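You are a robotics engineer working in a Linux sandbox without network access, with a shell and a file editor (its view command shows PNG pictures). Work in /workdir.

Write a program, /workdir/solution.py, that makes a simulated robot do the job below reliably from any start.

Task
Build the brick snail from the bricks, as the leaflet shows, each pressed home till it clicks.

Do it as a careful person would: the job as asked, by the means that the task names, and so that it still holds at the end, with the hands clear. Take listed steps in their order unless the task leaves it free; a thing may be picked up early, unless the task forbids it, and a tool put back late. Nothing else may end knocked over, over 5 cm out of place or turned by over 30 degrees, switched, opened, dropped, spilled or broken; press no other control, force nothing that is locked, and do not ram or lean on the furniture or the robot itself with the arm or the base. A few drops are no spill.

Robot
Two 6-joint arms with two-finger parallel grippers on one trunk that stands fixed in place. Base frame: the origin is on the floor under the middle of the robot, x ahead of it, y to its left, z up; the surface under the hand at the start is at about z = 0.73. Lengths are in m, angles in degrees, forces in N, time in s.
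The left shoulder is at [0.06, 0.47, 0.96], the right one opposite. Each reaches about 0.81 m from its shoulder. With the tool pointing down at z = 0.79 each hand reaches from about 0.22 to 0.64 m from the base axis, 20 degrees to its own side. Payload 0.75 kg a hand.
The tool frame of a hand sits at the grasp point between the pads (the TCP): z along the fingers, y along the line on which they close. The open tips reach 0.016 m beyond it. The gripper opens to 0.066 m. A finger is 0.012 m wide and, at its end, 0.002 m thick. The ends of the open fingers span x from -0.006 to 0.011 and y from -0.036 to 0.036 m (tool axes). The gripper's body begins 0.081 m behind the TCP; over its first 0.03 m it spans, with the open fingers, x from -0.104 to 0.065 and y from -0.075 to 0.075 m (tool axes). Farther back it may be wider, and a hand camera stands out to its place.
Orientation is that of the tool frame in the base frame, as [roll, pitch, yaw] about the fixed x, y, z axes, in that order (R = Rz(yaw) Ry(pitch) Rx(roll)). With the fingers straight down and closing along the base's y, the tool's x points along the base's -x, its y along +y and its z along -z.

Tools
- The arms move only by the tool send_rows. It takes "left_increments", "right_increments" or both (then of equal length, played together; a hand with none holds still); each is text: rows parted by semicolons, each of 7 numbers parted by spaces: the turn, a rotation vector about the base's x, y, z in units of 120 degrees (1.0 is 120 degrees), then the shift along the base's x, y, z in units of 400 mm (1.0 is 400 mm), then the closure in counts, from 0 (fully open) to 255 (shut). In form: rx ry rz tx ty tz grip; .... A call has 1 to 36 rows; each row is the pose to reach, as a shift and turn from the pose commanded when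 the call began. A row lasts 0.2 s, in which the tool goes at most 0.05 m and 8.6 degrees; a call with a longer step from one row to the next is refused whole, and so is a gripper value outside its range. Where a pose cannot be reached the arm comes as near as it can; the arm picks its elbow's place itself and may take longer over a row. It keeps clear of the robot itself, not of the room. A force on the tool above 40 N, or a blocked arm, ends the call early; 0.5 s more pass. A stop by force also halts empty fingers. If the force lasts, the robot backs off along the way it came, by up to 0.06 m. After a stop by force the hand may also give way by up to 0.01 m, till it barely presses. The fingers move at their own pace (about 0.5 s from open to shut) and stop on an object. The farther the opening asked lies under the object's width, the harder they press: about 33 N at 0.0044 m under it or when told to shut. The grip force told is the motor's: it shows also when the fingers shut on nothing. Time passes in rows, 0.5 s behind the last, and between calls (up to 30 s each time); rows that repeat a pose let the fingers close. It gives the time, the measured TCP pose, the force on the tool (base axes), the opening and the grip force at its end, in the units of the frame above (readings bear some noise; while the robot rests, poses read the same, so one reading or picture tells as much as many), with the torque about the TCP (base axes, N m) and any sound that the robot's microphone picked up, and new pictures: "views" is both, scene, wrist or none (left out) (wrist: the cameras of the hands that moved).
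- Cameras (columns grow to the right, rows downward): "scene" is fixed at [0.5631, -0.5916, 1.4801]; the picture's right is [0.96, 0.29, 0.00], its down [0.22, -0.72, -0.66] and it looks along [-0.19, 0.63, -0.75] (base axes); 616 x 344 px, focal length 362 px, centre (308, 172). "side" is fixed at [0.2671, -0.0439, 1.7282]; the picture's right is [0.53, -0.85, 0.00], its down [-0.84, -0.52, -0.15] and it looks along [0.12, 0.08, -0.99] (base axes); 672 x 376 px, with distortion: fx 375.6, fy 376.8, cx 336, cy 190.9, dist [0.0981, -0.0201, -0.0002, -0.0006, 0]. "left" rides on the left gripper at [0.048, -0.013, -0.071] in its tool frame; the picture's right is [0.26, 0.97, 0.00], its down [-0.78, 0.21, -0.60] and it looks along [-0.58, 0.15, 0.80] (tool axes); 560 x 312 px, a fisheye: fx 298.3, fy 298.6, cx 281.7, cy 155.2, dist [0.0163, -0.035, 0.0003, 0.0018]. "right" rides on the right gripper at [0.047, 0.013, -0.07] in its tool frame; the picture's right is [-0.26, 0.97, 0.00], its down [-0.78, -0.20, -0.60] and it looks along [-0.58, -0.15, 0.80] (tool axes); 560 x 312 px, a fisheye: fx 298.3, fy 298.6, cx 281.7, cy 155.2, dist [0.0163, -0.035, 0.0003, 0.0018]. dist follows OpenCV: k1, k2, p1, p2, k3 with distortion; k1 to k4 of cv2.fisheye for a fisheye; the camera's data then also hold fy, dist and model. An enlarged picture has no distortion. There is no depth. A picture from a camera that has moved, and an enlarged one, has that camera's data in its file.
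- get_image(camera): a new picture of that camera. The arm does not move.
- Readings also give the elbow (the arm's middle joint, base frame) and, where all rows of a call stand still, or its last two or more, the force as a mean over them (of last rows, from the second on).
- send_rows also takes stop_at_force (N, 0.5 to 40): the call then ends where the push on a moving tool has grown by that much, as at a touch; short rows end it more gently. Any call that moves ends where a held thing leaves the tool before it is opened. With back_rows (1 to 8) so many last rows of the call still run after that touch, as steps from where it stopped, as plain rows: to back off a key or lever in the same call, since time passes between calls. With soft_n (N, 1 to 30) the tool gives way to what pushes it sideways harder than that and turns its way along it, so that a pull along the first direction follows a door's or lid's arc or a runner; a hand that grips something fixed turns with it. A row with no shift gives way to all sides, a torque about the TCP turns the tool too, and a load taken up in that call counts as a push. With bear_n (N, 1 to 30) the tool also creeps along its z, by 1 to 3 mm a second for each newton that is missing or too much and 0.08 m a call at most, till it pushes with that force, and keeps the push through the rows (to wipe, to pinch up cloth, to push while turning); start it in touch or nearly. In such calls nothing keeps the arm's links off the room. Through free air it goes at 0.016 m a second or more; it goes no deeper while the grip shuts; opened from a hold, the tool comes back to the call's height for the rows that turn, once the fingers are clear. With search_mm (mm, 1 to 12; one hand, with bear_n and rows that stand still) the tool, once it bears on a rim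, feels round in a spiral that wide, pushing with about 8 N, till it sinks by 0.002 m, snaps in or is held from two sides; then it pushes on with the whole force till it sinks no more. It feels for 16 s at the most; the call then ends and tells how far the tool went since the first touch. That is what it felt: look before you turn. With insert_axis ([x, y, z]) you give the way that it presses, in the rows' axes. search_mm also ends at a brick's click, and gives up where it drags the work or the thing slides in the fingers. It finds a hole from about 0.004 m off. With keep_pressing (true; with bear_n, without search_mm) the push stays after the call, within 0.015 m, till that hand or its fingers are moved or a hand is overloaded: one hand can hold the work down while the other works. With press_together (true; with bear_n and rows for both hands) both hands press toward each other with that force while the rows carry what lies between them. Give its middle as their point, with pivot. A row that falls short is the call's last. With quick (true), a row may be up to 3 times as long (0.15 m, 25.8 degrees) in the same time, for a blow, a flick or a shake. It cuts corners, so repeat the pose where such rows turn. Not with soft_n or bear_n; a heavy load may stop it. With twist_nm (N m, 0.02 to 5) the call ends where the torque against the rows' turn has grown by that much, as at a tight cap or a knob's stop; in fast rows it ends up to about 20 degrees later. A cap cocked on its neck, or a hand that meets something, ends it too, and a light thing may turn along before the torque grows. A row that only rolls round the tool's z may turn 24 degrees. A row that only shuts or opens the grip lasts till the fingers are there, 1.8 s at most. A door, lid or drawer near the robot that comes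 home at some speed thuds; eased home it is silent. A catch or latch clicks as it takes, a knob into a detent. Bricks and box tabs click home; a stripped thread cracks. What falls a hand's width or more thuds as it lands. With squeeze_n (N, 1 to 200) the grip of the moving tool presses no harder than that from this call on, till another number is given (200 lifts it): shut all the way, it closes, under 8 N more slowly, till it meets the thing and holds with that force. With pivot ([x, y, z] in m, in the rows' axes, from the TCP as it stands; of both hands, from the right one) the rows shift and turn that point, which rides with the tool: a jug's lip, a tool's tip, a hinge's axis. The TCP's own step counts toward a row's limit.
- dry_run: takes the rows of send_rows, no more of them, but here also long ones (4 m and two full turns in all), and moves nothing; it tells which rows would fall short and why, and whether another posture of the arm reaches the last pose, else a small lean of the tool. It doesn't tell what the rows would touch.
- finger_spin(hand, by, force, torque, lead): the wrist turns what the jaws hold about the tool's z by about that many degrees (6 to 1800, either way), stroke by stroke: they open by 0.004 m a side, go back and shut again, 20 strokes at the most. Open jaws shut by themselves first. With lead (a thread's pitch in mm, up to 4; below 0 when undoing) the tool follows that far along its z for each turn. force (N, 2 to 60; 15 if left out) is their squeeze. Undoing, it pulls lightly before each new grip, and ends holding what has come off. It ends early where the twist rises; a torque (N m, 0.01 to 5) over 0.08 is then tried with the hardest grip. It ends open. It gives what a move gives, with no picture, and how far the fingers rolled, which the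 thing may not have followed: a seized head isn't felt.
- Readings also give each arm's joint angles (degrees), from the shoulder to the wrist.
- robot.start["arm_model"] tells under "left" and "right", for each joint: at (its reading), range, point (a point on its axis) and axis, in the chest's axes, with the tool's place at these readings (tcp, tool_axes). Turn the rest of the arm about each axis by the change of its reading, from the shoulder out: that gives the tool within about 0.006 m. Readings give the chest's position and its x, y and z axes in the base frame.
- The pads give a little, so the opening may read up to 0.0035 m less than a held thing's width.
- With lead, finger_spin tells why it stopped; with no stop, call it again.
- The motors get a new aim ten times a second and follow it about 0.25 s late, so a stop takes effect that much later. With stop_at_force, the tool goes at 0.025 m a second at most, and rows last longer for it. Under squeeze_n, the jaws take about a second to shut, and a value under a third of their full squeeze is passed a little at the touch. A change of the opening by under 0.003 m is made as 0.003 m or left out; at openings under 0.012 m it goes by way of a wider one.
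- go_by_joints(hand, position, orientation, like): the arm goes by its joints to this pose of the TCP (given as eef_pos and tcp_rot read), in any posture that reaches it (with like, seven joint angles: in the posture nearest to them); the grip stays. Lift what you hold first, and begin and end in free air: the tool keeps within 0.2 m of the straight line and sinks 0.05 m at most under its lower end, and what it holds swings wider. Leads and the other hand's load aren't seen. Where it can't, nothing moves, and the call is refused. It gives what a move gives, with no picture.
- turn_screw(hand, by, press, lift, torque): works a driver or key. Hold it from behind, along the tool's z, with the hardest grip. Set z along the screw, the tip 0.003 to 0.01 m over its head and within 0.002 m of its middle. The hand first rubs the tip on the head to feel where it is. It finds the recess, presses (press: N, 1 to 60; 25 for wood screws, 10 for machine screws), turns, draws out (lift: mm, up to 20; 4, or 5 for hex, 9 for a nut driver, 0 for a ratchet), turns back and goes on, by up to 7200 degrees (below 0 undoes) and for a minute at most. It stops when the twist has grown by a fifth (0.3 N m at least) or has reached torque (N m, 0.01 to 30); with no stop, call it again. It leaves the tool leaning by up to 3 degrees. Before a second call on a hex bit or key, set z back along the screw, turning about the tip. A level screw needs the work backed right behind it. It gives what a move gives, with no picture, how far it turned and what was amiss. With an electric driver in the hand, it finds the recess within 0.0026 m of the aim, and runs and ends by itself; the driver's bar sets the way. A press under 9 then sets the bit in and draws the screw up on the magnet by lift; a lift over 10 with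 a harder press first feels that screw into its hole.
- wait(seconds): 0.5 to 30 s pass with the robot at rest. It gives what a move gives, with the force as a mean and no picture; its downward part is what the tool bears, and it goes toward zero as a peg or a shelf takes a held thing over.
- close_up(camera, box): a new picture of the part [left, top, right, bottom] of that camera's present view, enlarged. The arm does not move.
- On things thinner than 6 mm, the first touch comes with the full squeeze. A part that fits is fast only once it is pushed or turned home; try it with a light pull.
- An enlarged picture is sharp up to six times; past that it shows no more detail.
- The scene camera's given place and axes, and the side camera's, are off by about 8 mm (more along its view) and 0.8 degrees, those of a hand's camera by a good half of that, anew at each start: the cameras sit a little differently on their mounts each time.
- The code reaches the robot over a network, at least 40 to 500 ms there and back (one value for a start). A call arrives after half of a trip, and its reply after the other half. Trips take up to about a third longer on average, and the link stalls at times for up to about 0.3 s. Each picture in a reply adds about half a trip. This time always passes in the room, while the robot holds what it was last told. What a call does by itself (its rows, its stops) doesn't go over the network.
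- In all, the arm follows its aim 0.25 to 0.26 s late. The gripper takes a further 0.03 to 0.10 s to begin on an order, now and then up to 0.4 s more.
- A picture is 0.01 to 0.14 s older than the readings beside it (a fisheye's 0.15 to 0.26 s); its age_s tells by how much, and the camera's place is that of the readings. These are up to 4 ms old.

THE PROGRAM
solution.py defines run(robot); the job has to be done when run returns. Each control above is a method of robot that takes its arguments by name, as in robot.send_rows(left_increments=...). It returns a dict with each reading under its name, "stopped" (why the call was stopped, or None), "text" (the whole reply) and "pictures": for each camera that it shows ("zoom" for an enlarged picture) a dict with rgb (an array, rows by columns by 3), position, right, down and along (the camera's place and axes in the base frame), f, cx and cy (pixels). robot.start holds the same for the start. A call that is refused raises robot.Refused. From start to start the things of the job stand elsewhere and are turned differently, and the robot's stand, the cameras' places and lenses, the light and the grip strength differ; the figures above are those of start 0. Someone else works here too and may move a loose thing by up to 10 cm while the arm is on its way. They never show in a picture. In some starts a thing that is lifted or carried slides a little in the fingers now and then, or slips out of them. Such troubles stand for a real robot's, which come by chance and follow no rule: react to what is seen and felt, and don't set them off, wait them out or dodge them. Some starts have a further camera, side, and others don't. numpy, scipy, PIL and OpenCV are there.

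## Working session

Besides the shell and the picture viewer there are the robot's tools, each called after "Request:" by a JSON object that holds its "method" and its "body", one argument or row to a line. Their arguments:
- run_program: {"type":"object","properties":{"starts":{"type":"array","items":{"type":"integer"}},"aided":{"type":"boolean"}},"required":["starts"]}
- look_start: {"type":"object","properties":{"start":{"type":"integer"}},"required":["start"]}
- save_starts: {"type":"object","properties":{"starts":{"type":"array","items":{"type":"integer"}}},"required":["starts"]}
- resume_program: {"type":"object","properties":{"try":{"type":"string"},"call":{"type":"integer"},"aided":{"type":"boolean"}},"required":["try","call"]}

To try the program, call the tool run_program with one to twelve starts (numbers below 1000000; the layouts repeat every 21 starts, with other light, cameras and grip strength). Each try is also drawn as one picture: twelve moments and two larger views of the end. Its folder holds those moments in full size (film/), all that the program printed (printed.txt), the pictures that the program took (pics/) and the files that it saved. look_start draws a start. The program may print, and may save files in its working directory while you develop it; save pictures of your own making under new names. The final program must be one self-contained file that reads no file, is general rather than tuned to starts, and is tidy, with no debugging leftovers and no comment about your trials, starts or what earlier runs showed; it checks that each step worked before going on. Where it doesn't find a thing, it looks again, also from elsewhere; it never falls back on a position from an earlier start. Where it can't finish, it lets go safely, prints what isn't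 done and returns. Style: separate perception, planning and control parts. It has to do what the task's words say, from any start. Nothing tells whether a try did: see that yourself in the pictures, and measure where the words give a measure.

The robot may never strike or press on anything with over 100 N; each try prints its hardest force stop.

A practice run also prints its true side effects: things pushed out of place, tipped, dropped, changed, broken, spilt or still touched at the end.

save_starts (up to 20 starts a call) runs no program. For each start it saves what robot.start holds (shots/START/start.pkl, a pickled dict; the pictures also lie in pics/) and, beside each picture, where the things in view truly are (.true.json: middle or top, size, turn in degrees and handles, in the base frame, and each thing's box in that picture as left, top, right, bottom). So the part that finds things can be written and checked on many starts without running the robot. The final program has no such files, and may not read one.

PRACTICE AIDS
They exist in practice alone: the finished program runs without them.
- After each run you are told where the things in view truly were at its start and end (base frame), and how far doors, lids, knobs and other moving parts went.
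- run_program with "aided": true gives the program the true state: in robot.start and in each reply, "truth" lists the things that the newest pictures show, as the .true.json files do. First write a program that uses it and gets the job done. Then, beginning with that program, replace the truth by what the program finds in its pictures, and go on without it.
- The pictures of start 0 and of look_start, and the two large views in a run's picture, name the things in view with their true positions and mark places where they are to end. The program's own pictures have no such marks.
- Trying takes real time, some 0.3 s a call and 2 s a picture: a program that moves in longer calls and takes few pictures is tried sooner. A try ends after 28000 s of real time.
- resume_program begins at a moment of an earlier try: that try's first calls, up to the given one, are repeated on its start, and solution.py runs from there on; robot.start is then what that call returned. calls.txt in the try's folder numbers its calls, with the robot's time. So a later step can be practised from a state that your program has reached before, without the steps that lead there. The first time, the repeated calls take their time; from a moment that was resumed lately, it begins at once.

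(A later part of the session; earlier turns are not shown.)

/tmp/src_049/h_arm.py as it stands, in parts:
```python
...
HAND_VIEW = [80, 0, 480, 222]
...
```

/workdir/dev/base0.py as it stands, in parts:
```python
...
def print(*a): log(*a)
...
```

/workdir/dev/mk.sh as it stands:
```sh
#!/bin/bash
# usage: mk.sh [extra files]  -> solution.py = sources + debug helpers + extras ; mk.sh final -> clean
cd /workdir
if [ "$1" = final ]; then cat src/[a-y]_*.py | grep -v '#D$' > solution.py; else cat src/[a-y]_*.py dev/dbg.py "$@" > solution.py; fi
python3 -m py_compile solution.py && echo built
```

```bash
cd /workdir; cat src/i_hand.py
```

```text
# ======================================================================================
# Control: taking, carrying and setting bricks.
# ======================================================================================

HOVER, RESTING, HOME = 6.5 * MM, 4.2 * MM, 2.2 * MM
HARDEST_PUSH = 32
UNMOVED = covariance(8 * MM, 0.3 * MM, 0.05 * DEG, 1.5 * DEG)
LEVEL = covariance(10 * MM, 0.5 * MM, 0.1 * DEG, 5 * DEG)
ANYHOW = covariance(10 * MM, 5 * MM, 6 * DEG, 8 * DEG)


class Hand(Arm):
    """An arm at work on the layout.

    `load` is the piece in its fingers, `held` that piece's pose in the tool, `rest` the way it is to be set down.
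    """

    def __init__(self, robot, side, layout):
        super().__init__(robot, side)
        self.layout = layout
        self.load = self.held = self.held_score = self.rest = None
        self.has_bearings = self.tried_put_down = False
        outward = np.sign(self.chain.shoulder[1])
        self.ready = flat_pose(0.3, 0.42 * outward, 0.98, 0) @ DOWN
        self.parked = self._post(70 * DEG * outward, 0.22, 0.98)
        bearings = np.array([10, -15, -40, -62]) * DEG * outward
        self.lookouts = [self._post(bearing, span, 1.0)
                         for span, fan in ((0.25, bearings), (0.52, bearings[::-1])) for bearing in fan]

    def _post(self, bearing, span, height):
        return flat_pose(*self.chain.shoulder[:2], height, bearing) @ shift(span) @ DOWN

    def travel(self, goal, pace=1.0):
        """Goes up, across and down to the goal, no higher than the things on the way call for."""
        points = hand_points(self.opening)
        if self.load:
            points = np.r_[points, apply(self.held, self.load.kind.corners)]
        start = self.tool
        height = passing_height(self.chain, self.layout, start, goal, points)
        way = [raised(frame, height - frame[2, 3]) for frame in (start, goal) if height > frame[2, 3]]
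        self.go(*way, goal, pace=pace)
        self.check_load()

    @property
    def empty(self):
        return self.opening < 8 * MM

    def check_load(self):
        if self.load and self.empty:
            raise Setback(f"the {self.load} is not in the hand")

    def slip_pose(self):
        """Where the load was if it has just slipped out: the arm runs on for a moment after that."""
        back = (self.came_from - self.tool)[:3, 3]
        return shift(*unit(back) * min(norm(back) / 2, 60 * MM)) @ self.tool @ self.held

    def stand_by(self):
        if self.miss(self.ready) > 0.03:
            self.go(raised(self.tool, max(0.87 - self.tool[2, 3], 0)), self.ready)

    def park(self):
        if self.miss(self.parked) > 0.03:
            self.stand_by()
            self.go(self.parked)

    def sight(self, view, bodies, guess, radius, screens=(), unsure=LEVEL):
        """Fits a group within `radius` of the guess. Returns the fit if it is good enough."""
        kind, fits = bodies[0][0], []
        turnable = radius > 10 * MM and (kind.symmetry or toppled(guess))
        yaws = np.arange(-2, 3) * min(5 * DEG, 2 * MM / kind.half[0]) if turnable else [0]
        for rise, view.glare in ((0, 0), (0, GLARE), (6 * MM, GLARE), (-6 * MM, GLARE)):
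            middle = raised(guess, rise)
            search = Search(view, apply(middle, UP * (kind.height + 2 * MM)), radius, norm(kind.half) + 25 * MM, GRAIN)
            tries = [search.best(bodies, nudged(middle, np.r_[0, 0, 0, UP * yaw]), screens) for yaw in yaws]
            fit = self.measure(view, bodies, max(tries, key=lambda found: found[0])[1], unsure, 3 * MM, screens)
            fit = self.measure(view, bodies, view.frame @ fit.pose, unsure, 1 * MM, screens)
            if kind is PLATE and radius > PITCH / 2:
                counted = count_studs(view, bodies, fit.pose, guess, screens)
                fit = self.measure(view, bodies, view.frame @ counted, unsure, 1 * MM, screens)
            log('    sight', kind.form, kind.columns, 'rise', rise, '%.2f %.2f n%d' % (fit.score, fit.stud_score, fit.count), fmt(difference(view.frame @ fit.pose, guess))) #D
            if fit.count > 30 and fit.score > GOOD_FIT:
                return fit
            if fit.count > 30 and fit.score > FAIR_FIT and (fit.stud_score > 0.6 or toppled(guess)):
                fits.append(fit)
        fits or save(draw(view, bodies, fit.pose), 'lost') #D
        return max(fits, key=lambda fit: fit.score, default=None)

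    def locate(self, piece, radius):
        """Looks for a piece and notes where it is, with what lies next to it. Returns the view and its pose in that."""
        view = self.look()
        if piece.astray and piece.kind is not PLATE:
            return self.locate_stray(view, piece, radius)
        bodies = self.layout.model() if piece.kind is PLATE else piece.kind.alone
        fit = self.sight(view, bodies, piece.pose, radius)
        if not fit:
            self.layout.doubted.append(piece.pose)
            raise Setback(f"the {piece} is not where it was seen")
        save(draw(view, bodies, fit.pose), 'locate') #D
        self.learn(view, fit, piece.pose, UNMOVED)
        found = levelled(view.frame @ fit.pose, piece.pose[2, 3])
        moved = found[:3, 3] - piece.pose[:3, 3]
        piece.pose = found
        for other in self.layout.loose:
            if other is not piece and apart(other.pose, found) < norm(other.kind.half) + norm(piece.kind.half) + 30 * MM:
                other.pose = shift(*moved) @ other.pose
        return view, fit.pose

    def locate_stray(self, view, piece, radius):
        kind, flat = piece.kind, piece.on_the_table
        plate = inverse(view.frame) @ self.layout.plate.pose if flat else self.see_model(view)
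        screens = [(shape, plate @ at) for shape, at in self.layout.model()]
        fit = self.sight(view, kind.alone, piece.pose, radius, screens, LEVEL if flat else ANYHOW)
        if not fit:
            self.layout.lose(piece, piece.pose)
            raise Setback(f"the {piece} does not lie as it was seen")
        save(draw(view, kind.alone, fit.pose), 'stray') #D
        if flat:
            self.learn(view, fit, piece.pose, UNMOVED)
        found = view.frame @ fit.pose
        piece.pose = kind.settled(found) if flat else raised(found, max(TABLE - apply(found, kind.outline)[:, 2].min(), 0))
        return view, fit.pose

    def see_model(self, view):
        """The plate's pose in a view, as seen if enough of it shows and else as reckoned."""
        model, plate = self.layout.model(), self.layout.plate
        shows = len(edges_in_sight(view, model, inverse(view.frame) @ plate.pose).point) > 400
        fit = shows and self.sight(view, model, plate.pose, 20 * MM)
        if fit:
            self.learn(view, fit, plate.pose, UNMOVED)
            plate.pose = view.frame @ fit.pose
        return inverse(view.frame) @ plate.pose

    def look_for(self, piece, spot, viewpoint):
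        """Looks round a spot for a brick like this one that is not among the known ones; see find_stray."""
        self.grip(FULL_OPENING)
        self.travel(viewpoint)
        view = self.look()
        plate, view.glare = self.see_model(view), 0
        dump_view(self, view, piece, spot, plate) #D
        for other in self.layout.loose:
            view.block(apply(inverse(view.frame) @ other.pose, other.kind.outline), grow=8)
        found = find_stray(view, piece, spot, self.layout.model(), plate)
        f = found[1]; log('  SEEK', piece, spot, '%.0f' % found[0], None if f is None else (f[:3, 3], f[2, :3])); save(draw(view, piece.kind.alone, np.eye(4) if f is None else inverse(view.frame) @ f), 'seek') #D
        return found

    def take_bearings(self):
        """Finds the camera's place on the hand and a first correction of the joints, over a brick."""
        self.stand_by()
        self.grip(FULL_OPENING)
        views = [self.look()]
        piece = min((piece for piece in self.layout.loose if piece.kind is not ROUND and not piece.astray),
                    default=self.layout.plate, key=lambda piece: abs(apart(piece.pose, shift(*self.chain.shoulder)) - 0.42))
        outward = (piece.pose[:3, 3] - self.chain.shoulder)[:2]
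        spot = self.chain.shoulder[:2] + unit(outward) * min(norm(outward), 0.55)
        for yaw in (25, -25, 0):
            self.travel(flat_pose(*spot, TABLE + 0.1, np.arctan2(*outward[::-1]) + yaw * DEG) @ DOWN)
            views.append(self.look())
        self.mount, score = fit_mount(views, self.mount, self.opening)
        log('  mount', score, self.mount[:3, 3]) #D
        self.locate(piece, 35 * MM)
        self.has_bearings = True

    def take(self, piece, grasp):
        """Brings the open fingers round a piece by sight and shuts them on it.

        Returns False if, seen from near by, the piece is out of reach for this grasp.
        """
        self.grip(grasp.opening)
        self.travel(raised(piece.pose @ grasp.tool, 55 * MM))
        self.layout.foiled.append(piece.pose @ grasp.tool)
        self.locate(piece, 28 * MM)
        if not within_reach(self.chain, piece.pose @ grasp.tool):
            log('  BEYOND', (self.chain.solve(piece.pose @ grasp.tool) - self.chain.bias) / DEG) #D
            return False
        self.go(raised(piece.pose @ grasp.tool, 24 * MM), pace=0.6)
        self.locate(piece, 6 * MM)
        if not self.dip(piece.pose @ grasp.tool, 17 * MM):
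            raise Setback(f"the fingers do not get down to the {piece}")
        seen = inverse(self.tool) @ piece.pose
        self.grip(0)
        log('    shut', self.opening, self.squeeze) #D
        self.load, self.held, self.held_score, self.rest = piece, between_the_pads(seen, piece.kind), 0.66, grasp.rest
        self.tried_put_down = False
        self.check_load()
        return True

    def pick_up(self, piece, grasp):
        if not self.take(piece, grasp):
            return False
        self.layout.loose.remove(piece)
        self.go(raised(self.tool, 28 * MM), pace=0.5)
        self.check_load()
        self.see_load(self.look())
        self.layout.foiled.pop()
        return True

    def see_load(self, view):
        """Finds how the brick lies in the fingers; it may have slid."""
        fit = fit_held(view, self.load.kind, self.mount, self.held, self.held_score - 0.08)
        log('    held %.2f n%d' % (fit.score, fit.count), fmt(difference(self.mount @ fit.pose, self.held))) #D
        if fit.score < (0.36 if norm(difference(self.mount @ fit.pose, self.held)[:3]) < 1.5 * MM else 0.5):
            save(draw(view, self.load.kind.alone, fit.pose), 'badheld') #D
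            raise Setback(f"the {self.load} does not lie right in the hand")
        self.held, self.held_score = self.mount @ fit.pose, fit.score

    def let_go(self):
        """Opens a little, so as not to touch anything else, and draws the fingers out upward."""
        margin = 4.5 * MM if self.load.kind is PLATE else 9 * MM
        self.grip(self.opening + margin)
        self.load = None
        self.go(raised(self.tool, 30 * MM), pace=0.5)

    def put_down(self, target):
        """Sets the brick on the table and lets go once the table carries it."""
        piece, self.tried_put_down = self.load, True
        self.layout.foiled.append(target @ inverse(self.held))
        self.travel(raised(target, 30 * MM) @ inverse(self.held))
        with suppress(Setback):
            self.see_load(self.look())
        for depth in (3 * MM, 6 * MM, 10 * MM):
            goal = raised(target, -depth) @ inverse(self.held)
            self.go(goal, pace=0.3, into_touch=True)
            if self.tool[2, 3] > goal[2, 3] + 1.8 * MM:
                break
        self.check_load()
        self.layout.foiled.pop()
        piece.pose = piece.kind.settled(self.tool @ self.held)
        self.layout.loose = self.layout.without(piece).loose + [piece]
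        self.let_go()

    def slide_plate(self, goal):
        """Pinches the plate by its studs and slides it over the table."""
        plate = self.layout.plate
        grasp = next((grasp for grasp in grasps(self.chain, self.layout, plate)
                      if within_reach(self.chain, goal @ grasp.tool)
                      and abs(self.chain.solve(goal @ grasp.tool) - self.chain.solve(plate.pose @ grasp.tool))[5] < np.pi), None)
        if not grasp:
            raise Setback("the plate cannot be taken hold of")
        log('  plate grasp', grasp.cost, fmt(difference(grasp.tool, DOWN))) #D
        if not self.take(plate, grasp):
            return
        self.go(raised(goal, 1 * MM) @ inverse(self.held), pace=0.3, into_touch=True)
        self.go(raised(goal, -1 * MM) @ inverse(self.held), into_touch=True)
        plate.pose = levelled(self.tool @ self.held)
        self.let_go()
        self.locate(plate, 20 * MM)
        self.layout.foiled.pop()

    def drag(self, piece, touch, move):
        """Rests the shut fingers lightly on a brick and draws it over the table."""
        self.grip(40 * MM)
        self.travel(raised(piece.pose @ touch, 45 * MM))
        self.layout.foiled.append(piece.pose @ touch)
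        self.locate(piece, 28 * MM)
        self.grip(0)
        self.settle(raised(piece.pose @ touch, 12 * MM), 2 * MM)
        pressed = raised(piece.pose @ touch, -3 * MM)
        self.go(pressed, pace=0.3, into_touch=True)
        self.go(shift(*move) @ pressed, pace=0.2, into_touch=True)
        self.go(raised(self.tool, 30 * MM), pace=0.5)

    def see_site(self, *radii, stuck_at=None):
        """Finds the held brick and the plate in one picture. Returns whether the plate hangs on the brick."""
        self.check_load()
        view, plate, model = self.look(), self.layout.plate, self.layout.model()
        self.see_load(view)
        brick = inverse(self.mount) @ self.held
        screens = [(self.load.kind, brick)]
        if stuck_at is not None and hangs_on(view, model, brick, stuck_at, screens):
            return True
        fits = (self.sight(view, model, plate.pose, radius, screens) for radius in radii)
        fit = next(filter(None, fits), None)
        if not fit:
            raise Setback("the plate is not where it was seen")
        save(draw(view, self.load.kind.alone, brick, draw(view, model, fit.pose, screens=screens), (255, 0, 255)), 'site') #D
        self.learn(view, fit, plate.pose, UNMOVED)
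        plate.pose = view.frame @ fit.pose
        return False

    def offset(self, target):
        log('    REL', fmt(difference(inverse(self.layout.plate.pose) @ self.tool @ self.held, target))) #D
        return offset_from(self.layout.plate.pose @ target, self.tool @ self.held, self.load.kind)

    def find_studs(self, place, target):
        """Sets the held brick down again and again, until it sinks onto its studs."""
        layout, aim, touched = self.layout, target, None
        away = layout.plate.pose[:3, :3] @ open_side(layout, place)

        def tool_at(height):
            return layout.plate.pose @ raised(aim, height) @ inverse(self.held)

        self.travel(raised(self.run_up(tool_at(HOVER), away), 27 * MM))
        self.see_site(28 * MM)
        for attempt in range(30):
            if self.popped:
                raise Setback("a brick of the model has come loose")
            self.go(*[] if touched is None else [raised(touched, 7 * MM)], self.run_up(tool_at(HOVER), away), pace=0.4)
            if self.see_site(6 * MM, 28 * MM, stuck_at=None if touched is None else aim):
                log('  HANGS') #D
                self.go(touched, pace=0.3, into_touch=True)
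                return self.press_held()
            self.swoop(tool_at(HOVER), tool_at(2.2 * MM), tool_at(RESTING), max(0.6 - 0.1 * attempt, 0.35))
            if "click" in self.sounds:
                log('  SET', place, 'attempts', attempt + 1, self.sounds) #D
                return self.push(0)
            sideways, height = self.offset(aim)
            if sideways < 1.3 * MM or height < 3 * MM:
                if self.sinks(aim):
                    log('  SET', place, 'attempts', attempt + 1, self.sounds) #D
                    return None
                if place.kind is ROUND:
                    aim = self.apparent(target)
            touched = self.tool
        raise Setback(f"the {self.load} does not find its studs")

    def apparent(self, target):
        """Where the round brick will seem to be once it is on its target.

        It is too small to tell its distance from the camera, but while it rests on the stud its height shows the error.
        """
        ray = (inverse(self.layout.plate.pose) @ self.tool @ (self.held - self.mount))[:3, 3]
        error = self.offset(target)[1] - RESTING
        log('    APPARENT', ray * error / ray[2] / MM) #D
        return shift(*ray * error / ray[2]) @ target if abs(error) < 3.8 * MM else target

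    def sinks(self, target):
        """Leans on the brick where it has landed. Returns whether its studs have taken it in."""
        if self.load.kind is ROUND:
            return self.ease_in()
        self.push(min(1.1 * self.squeeze, 24))
        if "click" not in self.sounds:
            self.see_site(6 * MM, 28 * MM)
        if "click" in self.sounds or sum(self.offset(target)) > 3.5 * MM:
            self.push(0)
            return "click" in self.sounds
        self.press_held()
        if "click" not in self.sounds:
            self.see_site(6 * MM, 28 * MM)
        return "click" in self.sounds or self.offset(target)[1] < HOME

    def press_held(self):
        if self.load.kind is ROUND:
            self.ease_in()
        else:
            self.press(min(1.2 * self.squeeze, HARDEST_PUSH))

    def ease_in(self):
        """Presses a round brick harder step by step, as long as it gives. Returns whether it did.

        It stands on the overhang, which bears little: so the push leans toward the neck.
        """
        heights = []
        for force in np.arange(2, 12, 1.2):
            self.push(force, self.layout.plate.pose[:3, :3] @ (-0.2, 0, -1))
            heights.append(self.tool[2, 3])
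            stuck = len(heights) > 3 and heights[-4] - heights[-1] < 0.6 * MM
            if self.sounds or stuck or heights[0] - heights[-1] > 7 * MM:
                break
        self.push(0)
        return "click" in self.sounds or heights[0] - heights[-1] > 1.2 * MM

    def press(self, most):
        """Presses harder step by step until something is heard."""
        floor = self.tool[2, 3] - 9 * MM
        for force in np.arange(min(most, 20), most + 1, 3):
            if not self.sounds and norm(self.force) < 34 and self.tool[2, 3] > floor:
                self.push(force)
        self.push(0)

    def set_brick(self, place):
        """Sets the held brick on its studs and presses it."""
        targets = seatings(self.chain, self.layout, place, inverse(self.held))
        if not targets:
            raise Setback(f"the {self.load} cannot be set as it is held")
        self.sounds = ""
        self.find_studs(place, targets[0][1])

    def go_over(self, place):
        """Goes above a built brick. Returns the tool's pose, in the plate's frame, for pressing on its studs."""
        plate = self.layout.plate
        holds = [shift(*pressing_spot(place)) @ twin @ shift(z=FINGER_TIP) @ DOWN
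                 for twin in (ROUND if place.kind is ROUND else FOUR).twins()]
        hold = min(holds, key=lambda hold: norm(self.chain.solve(plate.pose @ hold) - self.joints))
        self.travel(raised(plate.pose @ hold, 30 * MM))
        return hold

    def press_from_above(self, place):
        """Presses on a brick's studs with the finger ends. Returns whether something clicked."""
        plate = self.layout.plate
        self.grip(0 if place.kind is ROUND else PITCH - 2 * MM)
        hold = self.go_over(place)
        self.locate(plate, 12 * MM)
        self.settle(raised(plate.pose @ hold, 9 * MM), 1.8 * MM)
        self.sounds = ""
        self.go(raised(plate.pose @ hold, -1 * MM), pace=0.2, into_touch=True)
        if place.kind is ROUND:
            self.ease_in()
        else:
            self.press(HARDEST_PUSH)
        self.go(raised(self.tool, 30 * MM), pace=0.5)
        return "click" in self.sounds

    def inspect(self, place):
        """How far a built brick stands above its place; infinitely far if it is not seen there."""
        self.grip(FULL_OPENING)
        if self.miss(raised(self.layout.plate.pose @ place.pose, 60 * MM)) > 20 * MM:
            self.go_over(place)
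        view, plate = self.locate(self.layout.plate, 12 * MM)
        return misfit(view, self.layout.model(), plate, place)
```

```bash
cd /workdir; cat src/h_arm.py; cat src/k_job.py
```

```text
# ======================================================================================
# Control: one arm, its gripper and its camera.
# ======================================================================================

STIFFNESS = np.array([43.0, 265.0, 190.0, 10.0, 37.0, 10.4])
BIAS_SPREAD = np.array([1.5, 1.5, 1.5, 2.5, 2.5, 2.5]) * DEG
HAND_VIEW = [80, 0, 480, 222]


class Setback(Exception):
    """A step did not work out, and the table has to be looked over again."""


class Give:
    """How far soft joints trail their aims: by their sag, by the play that friction leaves, and by a local trim."""

    def __init__(self, chain):
        self.chain, self.trim = chain, np.zeros(6)
        self.terms = np.tile([0.0, 1.0], (6, 1))
        self.doubt = np.tile(np.diag([0.25 * DEG, 0.5]) ** 2, (6, 1, 1))

    def _usual(self, q):
        reach = norm((self.chain.links(q)[1] - self.chain.shoulder)[:2])
        return DEG * np.array([[0, -0.05 - 2.75 * reach, -0.31, 0, 0, 0],
                               [0.12, 0.15 + 1.4 * reach, 0.12 + 0.7 * reach, 0.1, 0.16, 0.1]])

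    def sag(self, q):
        return self._usual(q)[0] + self.terms[:, 0] + self.trim

    def play(self, q):
        return self._usual(q)[1] * np.clip(self.terms[:, 1], 0.4, 2.2)

    def learn(self, aim, q, travel):
        """Takes in where the joints came to rest after they have moved by `travel` through free air."""
        if self.chain.stretch(self.chain.forward(q)) > SEAT_REACH:
            return
        sag, play = self._usual(q)
        for k in np.flatnonzero((np.abs(travel) > 0.5 * DEG) & (np.abs(travel) < 15 * DEG)):
            row, doubt = np.array([1, np.sign(travel[k]) * play[k]]), self.doubt[k]
            gain = doubt @ row / (row @ doubt @ row + (0.25 * DEG) ** 2)
            self.terms[k] += gain * np.clip(aim[k] - q[k] - sag[k] - row @ self.terms[k], -0.8 * DEG, 0.8 * DEG)
            self.doubt[k] = doubt - np.outer(gain, row @ doubt) + np.diag([0.02 * DEG, 0.02]) ** 2

    def correct(self, shortfall, gain):
        trim = self.trim + gain * shortfall
        self.trim = trim * min(1, 0.7 * DEG / (np.abs(trim).max() + 1e-9))


class Arm:
    """`tool` is where the hand truly is, as far as known: the reading, corrected by the chain's bias.

    `aim` is what the soft joints were last told. Rows only add to it, so after a stop it is merely a guess.
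    """

    def __init__(self, robot, side):
        self.robot, self.side = robot, side
        start = robot.start
        chest = pose(np.array(start["chest axes"]).T, start["chest position"])
        self.chain = Chain(start["arm_model"][side], chest)
        self.doubt = np.diag(BIAS_SPREAD ** 2)
        self.give = Give(self.chain)
        self.closure, self.sounds, self.popped = 0, "", False
        self._note(start)
        self.aim, self.aim_is_guess = self.joints + self.give.sag(self.joints), True
        self.looked_from, self.came_from = self.joints, self.chain.forward(self.joints)
        self.mount = inverse(self.chain.forward(self.joints)) @ View(start["pictures"][side]).frame

    def _note(self, reply):
        self.reply = reply #D
        axes = Rotation.from_euler("xyz", reply[self.side + "_tcp_rot"], degrees=True).as_matrix()
        self.joints = self.chain.solve(pose(axes, reply[self.side + "_eef_pos"]))
        self.opening = reply[self.side + "_gripper_width"]
        self.squeeze = reply[self.side + "_grip_force"]
        self.force = reply.get(self.side + "_mean force", reply[self.side + "_ft_force"])
        self.moment = reply[self.side + "_moment"]

    def _call(self, control, **arguments):
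        """Uses one of the robot's controls and notes what was heard meanwhile."""
        try:
            reply = control(**arguments)
        except self.robot.Refused as refusal:
            raise Setback(f"a call was refused: {refusal}") from None
        lines = reply.get("text", "").splitlines()
        heard = "".join(line for line in lines if line.startswith("heard"))
        self.sounds, self.popped = self.sounds + heard, self.popped or "pop" in heard
        [log('      SOUND', line) for line in lines if line.startswith("heard")] #D
        return reply

    @property
    def tool(self):
        return self.chain.forward(self.joints + self.chain.bias)

    def _joints_for(self, frame):
        return self.chain.solve(frame, self.joints + self.chain.bias) - self.chain.bias

    def _send(self, aims):
        """Plays joint aims as rows and rests on the last. Returns why the call was stopped, if it was."""
        rows = []
        for aim in aims:
            rows += self.chain.steps(rows[-1] if rows else self.aim, aim)
        rows += rows[-1:] * 2
        while rows:
            part, rows = rows[:36], rows[36:]
            steps = [difference(self.chain.forward(q), self.chain.forward(self.aim)) for q in part]
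            numbers = [" ".join(f"{v:.6f}" for v in np.r_[s[3:] / (120 * DEG), s[:3] / 0.4]) for s in steps]
            text = ";".join(f"{row} {self.closure}" for row in numbers)
            reply = self._call(self.robot.send_rows, **{self.side + "_increments": text}, views="none")
            self._note(reply)
            self.aim = part[-1]
            [log('      TEXT', line) for line in reply['text'].splitlines() if ':' not in line[:24] and not line.startswith('heard') and 'joints allow' not in line] #D
            if reply["stopped"] or "out of reach" in reply["text"]:
                log('      STOPPED', reply["stopped"], self.force, (self.aim - self.joints) / DEG, (self._felt_aim() - self.joints) / DEG) #D
                self.aim, self.aim_is_guess = self._felt_aim(), True
                return reply["stopped"] or "it cannot reach that far"
        return None

    def _felt_aim(self):
        """The aim that the joints are pulled toward, reckoned from the force that the stiff ones read."""
        stretch = -np.r_[self.force, self.moment] @ self.chain.jacobian(self.joints) / STIFFNESS
        return self.joints + self.give.sag(self.joints) + stretch * (0, 1, 1, 0, 1, 0)

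    def _confirm_aim(self):
        """Tells the robot the aim outright. The tool has to be in free air."""
        frame, like = self.chain.forward(self.aim), np.zeros(7)
        like[self.chain.used] = self.aim / DEG
        angles = Rotation.from_matrix(frame[:3, :3]).as_euler("xyz", degrees=True)
        with suppress(Setback):
            self._note(self._call(self.robot.go_by_joints, hand=self.side, position=frame[:3, 3].tolist(),
                                  orientation=angles.tolist(), like=like.tolist()))
            self.aim_is_guess = False
        log('      confirm', self.aim_is_guess, (self.aim - self.joints) / DEG) #D

    def _line(self, start, end, pace):
        """Joint aims that take the TCP along a straight line, easing in and out."""
        a, b = self.chain.forward(start), self.chain.forward(end)
        effort = max(norm(b[:3, 3] - a[:3, 3]) / 0.045, np.abs(end - start).max() / (12 * DEG),
                     norm(difference(b, a)[3:]) / (8 * DEG), 1e-6)
        count = int(np.ceil(1.3 * effort / pace))
        shares = np.arange(1, count + 1) / count
        aims = []
        for share in 0.5 * (shares + 0.5 - 0.5 * np.cos(np.pi * shares)):
            q = start + share * (end - start)
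            aims.append(self.chain.solve(pose(self.chain.forward(q)[:3, :3], (a + share * (b - a))[:3, 3]), q))
        return aims

    def go(self, *goals, pace=1.0, into_touch=False):
        """Moves the tool through these poses, leading each joint by its sag and its play."""
        if apart(goals[-1], self.tool) > 0.05:
            self.give.trim = np.zeros(6)
        self.came_from = self.tool
        aims, last, at = [], self.aim, self.joints
        for goal in goals:
            q = self._joints_for(goal)
            lead = np.where(np.abs(q - at) > 0.3 * self.give.play(q), np.sign(q - at), 0)
            taut = at + self.give.sag(at) + lead * self.give.play(at)
            aims += self._line(last, taut, 1.0) + self._line(taut, q + self.give.sag(q) + lead * self.give.play(q), pace)
            last, at, travel = aims[-1], q, q - at
        stopped = self._send(aims)
        if stopped:
            raise Setback(f"the {self.side} arm was stopped: {stopped}")
        if self.aim_is_guess:
            if not into_touch and norm(self.chain.jacobian(at)[:3] @ travel) > 20 * MM:
                self._confirm_aim()
        elif not into_touch and norm(self.chain.jacobian(at)[:3] @ travel) < 45 * MM:
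            self.give.learn(self.aim, self.joints, travel)
        log('      go', fmt(difference(self.tool, goals[-1])), 't %.0f' % self.reply['time'], 'w', self.opening, self.force, 'sync', (self._felt_aim() - self.aim)[[1, 2, 4]] / DEG) #D

    def settle(self, goal, tolerance):
        """Brings the tool to a pose in free air. If the joints fall short, it comes again from a run-up."""
        self.go(goal, pace=0.6)
        for tries in range(4):
            if self.miss(goal) < tolerance:
                return
            if tries:
                self.give.correct(self._joints_for(goal) - self.joints, 0.6)
            self.go(self.run_up(goal, unit(self.chain.shoulder - goal[:3, 3])), pace=0.6)
            self.go(goal, pace=0.4)

    def dip(self, goal, height):
        """Comes straight down to a pose from this height above it. Returns whether it got there."""
        for _ in range(4):
            self.settle(raised(goal, height), 1.8 * MM)
            self.go(goal, pace=0.4, into_touch=True)
            miss = difference(goal, self.tool)
            if abs(miss[2]) < 2.2 * MM and norm(miss[:2]) < 3.5 * MM:
                return True
            if abs(miss[2]) < 5 * MM:
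                self.give.correct(self._joints_for(raised(self.tool, miss[2])) - self.joints, 0.6)
        return False

    def miss(self, goal):
        return norm(difference(goal, self.tool)[:3])

    def run_up(self, frame, away):
        """A pose a little above `frame` and toward `away`, from which every joint has to move to reach it."""
        q = self.chain.solve(frame)
        outward = unit((frame[:3, 3] - self.chain.shoulder) * (1, 1, 0))
        back = self.chain.solve(shift(*np.copysign(5 * MM, outward @ away) * outward + 7 * MM * UP) @ frame)
        sides = np.where(away @ self.chain.jacobian(q)[:3] < 0, -1, 1)
        return self.chain.forward(back + np.array([0.3 * sides[0], 0, 0, 0.45 * sides[3], 0, 0.5]) * DEG)

    def swoop(self, over, goal, touch, gain):
        """Goes from a run-up to `over` and straight down toward `goal`; learns from where it lands.

        The tool is expected to be held up at the pose `touch` or under it.
        """
        middle, end = self._joints_for(over), self._joints_for(goal)
        lead = np.sign(middle - self.joints)
        lead[[1, 4]] = np.sign(end - middle)[[1, 4]]
        path = np.r_[np.linspace(self.joints, middle, 4), np.linspace(middle, end, 4)[1:]]
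        if self._send(path + self.give.sag(end) + lead * self.give.play(end)):
            raise Setback("the arm was stopped on its way down")
        wanted = raised(touch, min(self.tool[2, 3] - touch[2, 3], 0))
        self.give.correct(self._joints_for(wanted) - self.joints, gain)

    def push(self, force, way=-UP):
        """Leans on what the tool touches, by loading each joint's spring in proportion."""
        torque = force * way @ self.chain.jacobian(self.joints + self.chain.bias)[:3]
        lead = self.give.play(self.joints) * np.clip(torque / 0.3, -1, 1)
        goal = self.joints + self.give.sag(self.joints) + torque / STIFFNESS + lead
        count = 2 + int(np.abs(goal - self.aim).max() / (0.6 * DEG))
        self._send(np.linspace(self.aim, goal, count)[1:])
        log('      push', force, self.force, 'sync', (self._felt_aim() - self.aim)[[1, 2, 4]] / DEG, 'xyz', self.tool[:3, 3] / MM, 'w', self.opening) #D

    def grip(self, opening):
        self.closure = int(np.clip(round(255 * (1 - opening / FULL_OPENING)), 0, 255))
        self._send([self.aim])

    def look(self):
        view = View(self._call(self.robot.close_up, camera=self.side, box=HAND_VIEW)["pictures"]["zoom"])
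        view.frame = self.tool @ self.mount
        block_fingers(view, self.mount, self.opening)
        moved = min(norm(self.joints - self.looked_from), 1)
        self.doubt = self.doubt + np.eye(6) * ((0.03 * DEG) ** 2 + (0.6 * DEG) ** 2 * moved)
        self.looked_from = self.joints
        return view

    def _sensitivity(self, place):
        """How a thing that is seen at this place moves with the bias of each joint."""
        jacobian = self.chain.jacobian(self.joints + self.chain.bias)
        jacobian[:3] += np.cross(jacobian[3:].T, place - self.tool[:3, 3]).T
        return jacobian

    def measure(self, view, bodies, guess, unsure, slack, screens=()):
        """Fits a group that is near `guess`, with the covariance `unsure`, both in the base frame."""
        jacobian = self._sensitivity(guess[:3, 3])
        axes = np.kron(np.eye(2), view.frame[:3, :3])
        stiffness = axes.T @ np.linalg.inv(jacobian @ self.doubt @ jacobian.T + unsure) @ axes
        seen = inverse(view.frame) @ guess
        return refine(view, bodies, seen, slack, (seen, stiffness), screens)

    def learn(self, view, fit, known, unsure):
        """Corrects the bias by a fit of something whose pose is `known` with the covariance `unsure`."""
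        seen = view.frame @ fit.pose
        jacobian = self._sensitivity(seen[:3, 3])
        axes = np.kron(np.eye(2), view.frame[:3, :3])
        blur = axes @ np.linalg.inv(fit.information + np.eye(6)) @ axes.T
        blur += covariance(0.2 * MM, 0.2 * MM, 0.1 * DEG, 0.1 * DEG)
        gain = self.doubt @ jacobian.T @ np.linalg.inv(jacobian @ self.doubt @ jacobian.T + unsure + blur)
        self.chain.bias = self.chain.bias + gain @ difference(known, seen)
        self.doubt = self.doubt - gain @ jacobian @ self.doubt
        view.frame = self.tool @ self.mount


# ======================================================================================
# Control: the job.
# ======================================================================================

SETBACKS_PER_BRICK = 8


class Unfinished(Exception):
    """The job cannot go on."""


class Job:
    """`fresh` is the place whose brick is set but not yet checked; `clicked` and `home` hold those heard and seen."""

    def __init__(self, robot):
        self.robot, self.layout = robot, Layout()
        self.hands = [Hand(robot, side, self.layout) for side in ("left", "right")]
        self.chains = [hand.chain for hand in self.hands]
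        pictures = robot.start["pictures"]
        self.fixed_cameras = {camera: pictures[camera] for camera in ("side", "scene") if camera in pictures}
        self.builder = self.fresh = None
        self.clicked, self.home = set(), set()

    def use(self, chain):
        """Takes the other arm out of the way and returns the hand of this one, ready for work."""
        hand, other = sorted(self.hands, key=lambda hand: hand.chain is not chain)
        if other.miss(other.parked) > 0.03:
            other.stand_by()
        if hand.miss(hand.parked) < 0.03:
            hand.stand_by()
        if not hand.has_bearings:
            hand.take_bearings()
        return hand

    def close_ups(self, camera):
        """Enlarged views of the work area from a fixed camera, without what the arms hide."""
        boxes = zoom_boxes(View(self.fixed_cameras[camera]))
        views = [View(self.robot.close_up(camera=camera, box=box)["pictures"]["zoom"]) for box in boxes]
        for view, hand in itertools.product(views, self.hands):
            block_arm(view, hand.chain, hand.joints)
        return views

    def overviews(self):
        """Views from above: first those of the fixed cameras, then those of the hands from several places."""
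        for hand in self.hands:
            hand.park()
        for camera, picture in self.fixed_cameras.items():
            views = self.close_ups(camera)
            for hand in self.hands:
                for tool in uncovering_poses(picture, hand.chain, hand.parked, hand.lookouts):
                    hand.stand_by()
                    hand.go(tool)
                    views += self.close_ups(camera)
                hand.park()
            yield from_above(views)
        for hand in self.hands:
            hand.stand_by()
            hand.grip(FULL_OPENING)
            for lookout in hand.lookouts:
                hand.go(lookout)
                yield from_above([hand.look()])
            hand.park()

    def look_over(self):
        """Finds the plate and the upright bricks anew."""
        layout = self.layout
        census = survey(self.overviews(), layout.model(), layout.unprovided(layout.strays()), layout.doubted, layout.ground)
        if not census:
            raise Setback("the plate is not to be seen")
        layout.take_in(census)
        draw_plan(self) #D

    def seek(self, piece, spots):
        """Looks from near by round these spots for a brick like this, lying anyhow. Returns whether one was found."""
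        for spot in spots:
            finds = [self.use(chain).look_for(piece, np.r_[spot[:2], TABLE], viewpoint)
                     for chain, viewpoint in viewpoints(self.chains, self.layout, spot)]
            _, found = max(finds, key=lambda find: find[0], default=(0, None))
            if found is not None:
                self.take_back(Piece(piece.colour, piece.kind, found))
                return True
        return False

    def take_back(self, piece):
        """Counts a brick that was found again among the built ones if it sits on its studs, else among the loose."""
        layout = self.layout
        place = layout.missing()[0]
        target = layout.plate.pose @ place.pose
        sideways, height = min(offset_from(target @ twin, piece.pose, place.kind) for twin in place.kind.twins())
        if piece.matches(place) and sideways < 2 * MM and height < HOME:
            self.count_in(place)
        else:
            if level_gaps(apply(piece.pose, piece.kind.outline), column_of(PLATE, layout.plate.pose)).min() > 2 * MM:
                piece.pose = piece.kind.settled(piece.pose)
            layout.loose.append(piece)

    def count_in(self, place):
        self.layout.built.append(place)
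        self.fresh = place

    def write_off(self, place):
        """Takes a brick that is not on its studs out of the model, so that it is sought and set again."""
        self.layout.built.remove(place)
        self.layout.lose(place, self.layout.plate.pose @ place.pose)
        self.clicked.discard(place)
        self.home.discard(place)
        self.fresh = None if self.fresh is place else self.fresh
        raise Setback(f"the {place} is not on its studs")

    def recover(self):
        """Frees the hands and finds the brick that got away, or else everything anew."""
        layout = self.layout
        self.free_hands()
        lost, layout.lost = layout.lost, None
        if lost and self.seek(lost, [lost.pose[:3, 3]]):
            return
        self.look_over()
        for place in layout.missing()[:1]:
            if not any(piece.matches(place) for piece in layout.loose):
                self.seek(place, hiding_places(layout, place))

    def relay(self, piece, keep_off=()):
        """Brings a brick a step nearer to lying where the building arm can take it."""
        plans = self.chains, self.builder, self.layout, piece, keep_off
        relay = plan_relay(*plans)
        if relay:
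            return self.carry(piece, relay, keep_off)
        graspable = any(grasp.cost < RISKY for chain in self.chains for grasp in grasps(chain, self.layout, piece))
        drag = None if graspable or piece.kind is ROUND or piece.astray else plan_drag(self.chains, self.layout, piece)
        if drag:
            log('DRAG', piece, piece.pose[:2, 3], drag.move, 'lean', drag.tool[:2, 2]) #D
            self.use(drag.chain).drag(piece, drag.tool, drag.move)
            return self.look_over()
        way = plan_making_way(*plans)
        if not way:
            if piece.astray:
                self.layout.lose(piece, piece.pose)
            raise Setback(f"the {piece} cannot be taken where it lies")
        log('WAY') #D
        return self.relay(*way)

    def carry(self, piece, relay, keep_off):
        hand = self.use(relay.chain)
        log('RELAY', piece, piece.pose[:3, 3], piece.pose[2, :3], hand.side, '%.2f' % relay.grasp.cost, relay.grasp.opening, 'lean', relay.grasp.tool[:2, 2]) #D
        if hand.pick_up(piece, relay.grasp):
            hand.put_down(self.free_pose(hand, keep_off, otherwise=relay.target))

    def free_pose(self, hand, keep_off=(), otherwise=None):
        """Where a hand best puts down the brick that it holds."""
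        grasp = Grasp(0, inverse(hand.held), hand.opening + 10 * MM, hand.rest)
        _, target = best_put_down(hand.chain, self.builder, self.layout, hand.load, grasp, keep_off)
        log('  to', None if target is None else target[:2, 3]) #D
        return otherwise if target is None else target

    def prepare_site(self):
        """Sees to it that one arm reaches all places that are still empty."""
        layout = self.layout
        for _ in range(8):
            if self.builder and seat_margins(self.builder, layout.plate.pose, layout.missing()) > -10 * MM:
                return
            site = plan_site(self.chains, layout)
            if not site:
                raise Setback("the plate cannot be brought within reach")
            self.builder, layout.plate.pose, goal = site
            log('SITE', self.builder.shoulder, fmt(difference(goal, layout.plate.pose))) #D
            if goal is not layout.plate.pose:
                obstacles = in_the_way(layout, goal)
                if obstacles:
                    self.relay(obstacles[0], sweep(layout.plate.pose, goal))
                else:
                    self.use(self.builder).slide_plate(goal)

    def fetch(self, place):
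        """Gets a brick for this place into the building hand. Bricks that lie astray are dealt with first."""
        layout = self.layout
        for _ in range(9):
            self.mend()
            pieces = layout.strays() or [piece for piece in layout.loose if piece.matches(place)]
            if not pieces:
                raise Setback(f"no loose {place} is to be seen")
            options = [(building_grasp(self.builder, layout, piece, place), piece) for piece in pieces]
            grasp, piece = min(options, key=lambda option: (option[0].cost if option[0] else np.inf,
                                                           apart(option[1].pose, shift(*self.builder.shoulder))))
            if grasp:
                hand = self.use(self.builder)
                log('PICK', piece, piece.pose[:2, 3], '%.2f' % grasp.cost, grasp.opening) #D
                if hand.pick_up(piece, grasp):
                    return hand
            else:
                self.relay(piece)
        raise Setback(f"the {place} cannot be brought within reach")

    def add(self, place):
        log('=====', place); checkpoint(self) #D
        self.prepare_site()
        hand = self.fetch(place)
        hand.set_brick(place)
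        self.count_in(place)
        try:
            hand.let_go()
        finally:
            if "click" in hand.sounds:
                self.clicked.add(place)

    def make_fast(self, place):
        """Presses from above until the brick has clicked and is seen to be home."""
        hand = self.use(self.builder)
        for presses_left in (3, 2, 1, 0):
            self.mend()
            rise = hand.inspect(place)
            if rise < HOME:
                self.home.add(place)
            elif place not in self.clicked and (rise == np.inf or not presses_left):
                self.write_off(place)
            if not presses_left or place in self.clicked & self.home:
                break
            if hand.press_from_above(place):
                self.clicked.add(place)
            log('  TOP', hand.sounds) #D
        self.fresh = None

    def mend(self):
        """If a brick was heard to come off its studs, sees that all are there and presses until it has clicked back."""
        if not any(hand.popped for hand in self.hands):
            return
        hand = self.use(self.builder)
        for place in topmost(self.layout):
            if hand.inspect(place) == np.inf:
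                self.forget_pop()
                self.write_off(place)
            clicked = hand.press_from_above(place)
            log('  MEND', place, hand.sounds) #D
            if clicked:
                break
        else:
            self.clicked -= set(topmost(self.layout))
        self.forget_pop()

    def forget_pop(self):
        for hand in self.hands:
            hand.popped = False

    def free_hands(self):
        """Puts down what a hand still holds, on a free spot or else where it came from."""
        for hand in self.hands:
            if hand.load and hand.load.kind is not PLATE:
                last_seen = hand.slip_pose()
                if not hand.empty:
                    hand.go(raised(hand.tool, 15 * MM), pace=0.4)
                if hand.empty:
                    self.layout.lose(hand.load, last_seen)
                else:
                    hand.put_down(hand.load.pose if hand.tried_put_down else self.free_pose(hand, otherwise=hand.load.pose))
            if hand.load:
                hand.let_go()

    def build(self):
        setbacks, in_doubt = Counter(), True
        while self.fresh or self.layout.missing():
            try:
                if in_doubt:
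                    self.recover()
                in_doubt = False
                if not self.fresh:
                    self.add(self.layout.missing()[0])
                self.make_fast(self.fresh)
            except Setback as trouble:
                log('SETBACK', trouble) #D
                place, in_doubt = self.fresh or self.layout.missing()[0], True
                print(f"Setback with the {place}: {trouble}.")
                setbacks[place] += 1
                if setbacks[place] == SETBACKS_PER_BRICK:
                    raise Unfinished(f"the {place} could not be set") from None

    def withdraw(self):
        for step in [self.free_hands] + [hand.stand_by for hand in self.hands]:
            try:
                step()
            except Setback as trouble:
                print(f"Setback in withdrawing: {trouble}.")

    def report(self):
        checked = self.clicked & self.home
        for place in LEAFLET:
            brick = f"the {place} of layer {round(place.pose[2, 3] / BRICK_HEIGHT) + 1}"
            if place not in self.layout.built:
                print(f"Not done: {brick} is not set.")
            elif place not in checked:
                print(f"Not sure: {brick} is set, but was not both heard and seen to go home.")
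        if len(checked) == len(LEAFLET):
            print("The snail is built; every brick clicked and was seen in its place.")


def run(robot):
    job = Job(robot)
    try:
        job.build()
    except Unfinished as trouble:
        print(f"Stopped: {trouble}.")
    job.withdraw()
    job.report()
```

```bash
cd /workdir; head -5 runs/049_start219/calls.txt; wc -l runs/049_start219/calls.txt; grep -n "47[0-9]\.\|48[0-9]\." runs/049_start219/calls.txt | head -40; cat dev/lg.sh; cat dev/dbg.py | head -80
```

```text
1 2.9 s send_rows
2 4.0 s go_by_joints
3 7.8 s send_rows
4 11.8 s send_rows
5 12.8 s go_by_joints
701 runs/049_start219/calls.txt
248:248 470.0 s close_up
249:249 472.9 s send_rows
250:250 475.1 s send_rows
251:251 475.4 s close_up
252:252 477.3 s send_rows
253:253 479.0 s send_rows
254:254 480.4 s send_rows
255:255 483.1 s send_rows
256:256 483.4 s close_up
257:257 485.3 s send_rows
258:258 487.2 s send_rows
259:259 489.2 s send_rows
260:260 489.6 s close_up
#!/bin/bash
# lg.sh run_folder [from-pattern] : compact log
grep -v "joints allow\|TRUTH\|checkpoint" /workdir/runs/$1/log.txt | sed 's/  */ /g' | cut -c1-${W:-150}


import pickle, builtins, time
np.set_printoptions(precision=3,suppress=True,linewidth=220)
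LOG=open('log.txt','w')
def log(*a): builtins.print(*a,file=LOG,flush=True)
def fmt(d): return '[%6.1f %6.1f %6.1f |%5.1f %5.1f %5.1f]'%(*(d[:3]/MM),*(d[3:]/DEG))
def draw(view,bodies,frame,img=None,col=(0,255,255),screens=()):
    if img is None: img=np.ascontiguousarray(view.rgb[...,::-1]).copy()
    e=edges_in_sight(view,bodies,frame,screens)
    for p in view.project(apply(frame,e.point)):
        cv2.circle(img,tuple(np.rint(p*16).astype(int)),10,col,-1,cv2.LINE_AA,4)
    return img
N=[0]
def save(img,tag):
    N[0]+=1;cv2.imwrite('v%03d_%s.jpg'%(N[0],tag),img);log('      pic',N[0],tag)
def draw_top(top,F):
    img=np.ascontiguousarray(top.rgb[...,::-1]).copy()
    for f in F: draw(top,f.kind.alone,inverse(top.frame)@f.pose,img)
    save(img,'top')
def draw_plan(job): log('  LOOSE',[(str(p),np.round(p.pose[:2,3],3).tolist()) for p in job.layout.loose],job.layout.plate.pose[:2,3],yaw_of(job.layout.plate.pose)/DEG,[(b.pose[:2,3],b.half) for b in job.layout.ground.blocks],'litter',[(p.spot[:2],p.tint) for p in job.layout.ground.litter])
def checkpoint(job):
    r=job.robot;state=dict(builder=job.chains.index(job.builder) if job.builder else None,
        hands=[{k:v for k,v in h.__dict__.items() if k in('doubt','aim_is_guess','closure','aim','looked_from','mount','has_bearings')} for h in job.hands],gives=[(h.give.terms,h.give.doubt,h.chain.bias) for h in job.hands],
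        plate=job.layout.plate.pose,loose=[(p.colour,KINDS_.index(p.kind),p.pose) for p in job.layout.loose],built=[LEAFLET.index(b) for b in job.layout.built],cams=job.fixed_cameras,
        blocks=[tuple(b) for b in job.layout.ground.blocks],ground={k:(v.astype(np.float16) if v.dtype!=bool else v) for k,v in job.layout.ground.__dict__.items() if k not in('grid','blocks','litter')})
    t=max(h.reply['time'] for h in job.hands);pickle.dump(state,open('ck_%06.1f.pkl'%t,'wb'));log('  checkpoint',t)
KINDS_=[TWO,THREE,FOUR,SLOPE,ROUND,PLATE]
def restore(robot,path):
    now=robot.start
    class R:
        start=pickle.load(open('/workdir/shots/0/start.pkl','rb'))
    job=Job(R);job.robot=robot;state=pickle.load(open(path,'rb'));job.fixed_cameras=state.get('cams',job.fixed_cameras)
    for k,(h,d) in enumerate(zip(job.hands,state['hands'])):
        h.__dict__.update(d);h.robot=robot;h._note(now);h.give.terms,h.give.doubt,h.chain.bias=state['gives'][k]
    job.builder=None if state['builder'] is None else job.chains[state['builder']]
    L=job.layout;L.plate=Piece('green',PLATE,state['plate']);L.built=[LEAFLET[k] for k in state['built']]
    L.loose=[Piece(c,KINDS_[k],p) for c,k,p in state['loose']];G=L.ground=Ground.__new__(Ground)
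    G.__dict__.update({k:(v.astype(np.float32) if v.dtype!=bool else v) for k,v in state['ground'].items()})
    G.grid=np.stack(np.broadcast_arrays(np.arange(AREA_NEAR,AREA_FAR,G.CELL)[:,None],np.arange(-AREA_SIDE,AREA_SIDE,G.CELL),TABLE),-1)
    G.blocks=[Column(*b) for b in state.get('blocks',[])];G.litter=[];job.clicked=set(L.built);job.home=set(L.built)
    return job
def dump_view(hand,view,piece,spot,plate):
    L=hand.layout
    pickle.dump(dict(rgb=view.rgb,f=view.focal,centre=view.centre,frame=view.frame,blocked=view.blocked,piece=(piece.colour,KINDS_.index(piece.kind)),spot=spot,plate=plate,
        built=[LEAFLET.index(b) for b in L.built],loose=[(p.colour,KINDS_.index(p.kind),p.pose) for p in L.loose]),open('sv_%03d.pkl'%(N[0]+1),'wb'))
```

```bash
cd /workdir; for d in runs/0{3[0-9],4[0-9]}_start*; do n=$(grep -c "Not sure" $d/printed.txt 2>/dev/null); [ "$n" != "0" ] && echo $d $(grep "Not sure" $d/printed.txt); done; ls runs | wc -l
```

```text
runs/030_start0 Not sure: the yellow 2x4 brick is set, but was not both heard and seen to go home.
runs/033_start5 Not sure: the yellow 2x4 brick is set, but was not both heard and seen to go home.
runs/034_start14 Not sure: the black round is set, but was not both heard and seen to go home.
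runs/034_start4 Not sure: the yellow 2x4 brick is set, but was not both heard and seen to go home.
runs/049_start219 Not sure: the yellow 2x2 slope of layer 1 is set, but was not both heard and seen to go home.
143
```

```bash
cd /workdir; cat > dev/e_hear.py <<'EOF'


def run(robot):
    print("START:", robot.start.get("text"))
    r = robot.close_up(camera="left", box=HAND_VIEW)
    print("CLOSEUP:", r.get("text"), list(r))
    r = robot.wait(seconds=0.5)
    print("WAIT:", r.get("text"))
EOF
dev/mk.sh dev/e_hear.py
```

```text
built
```

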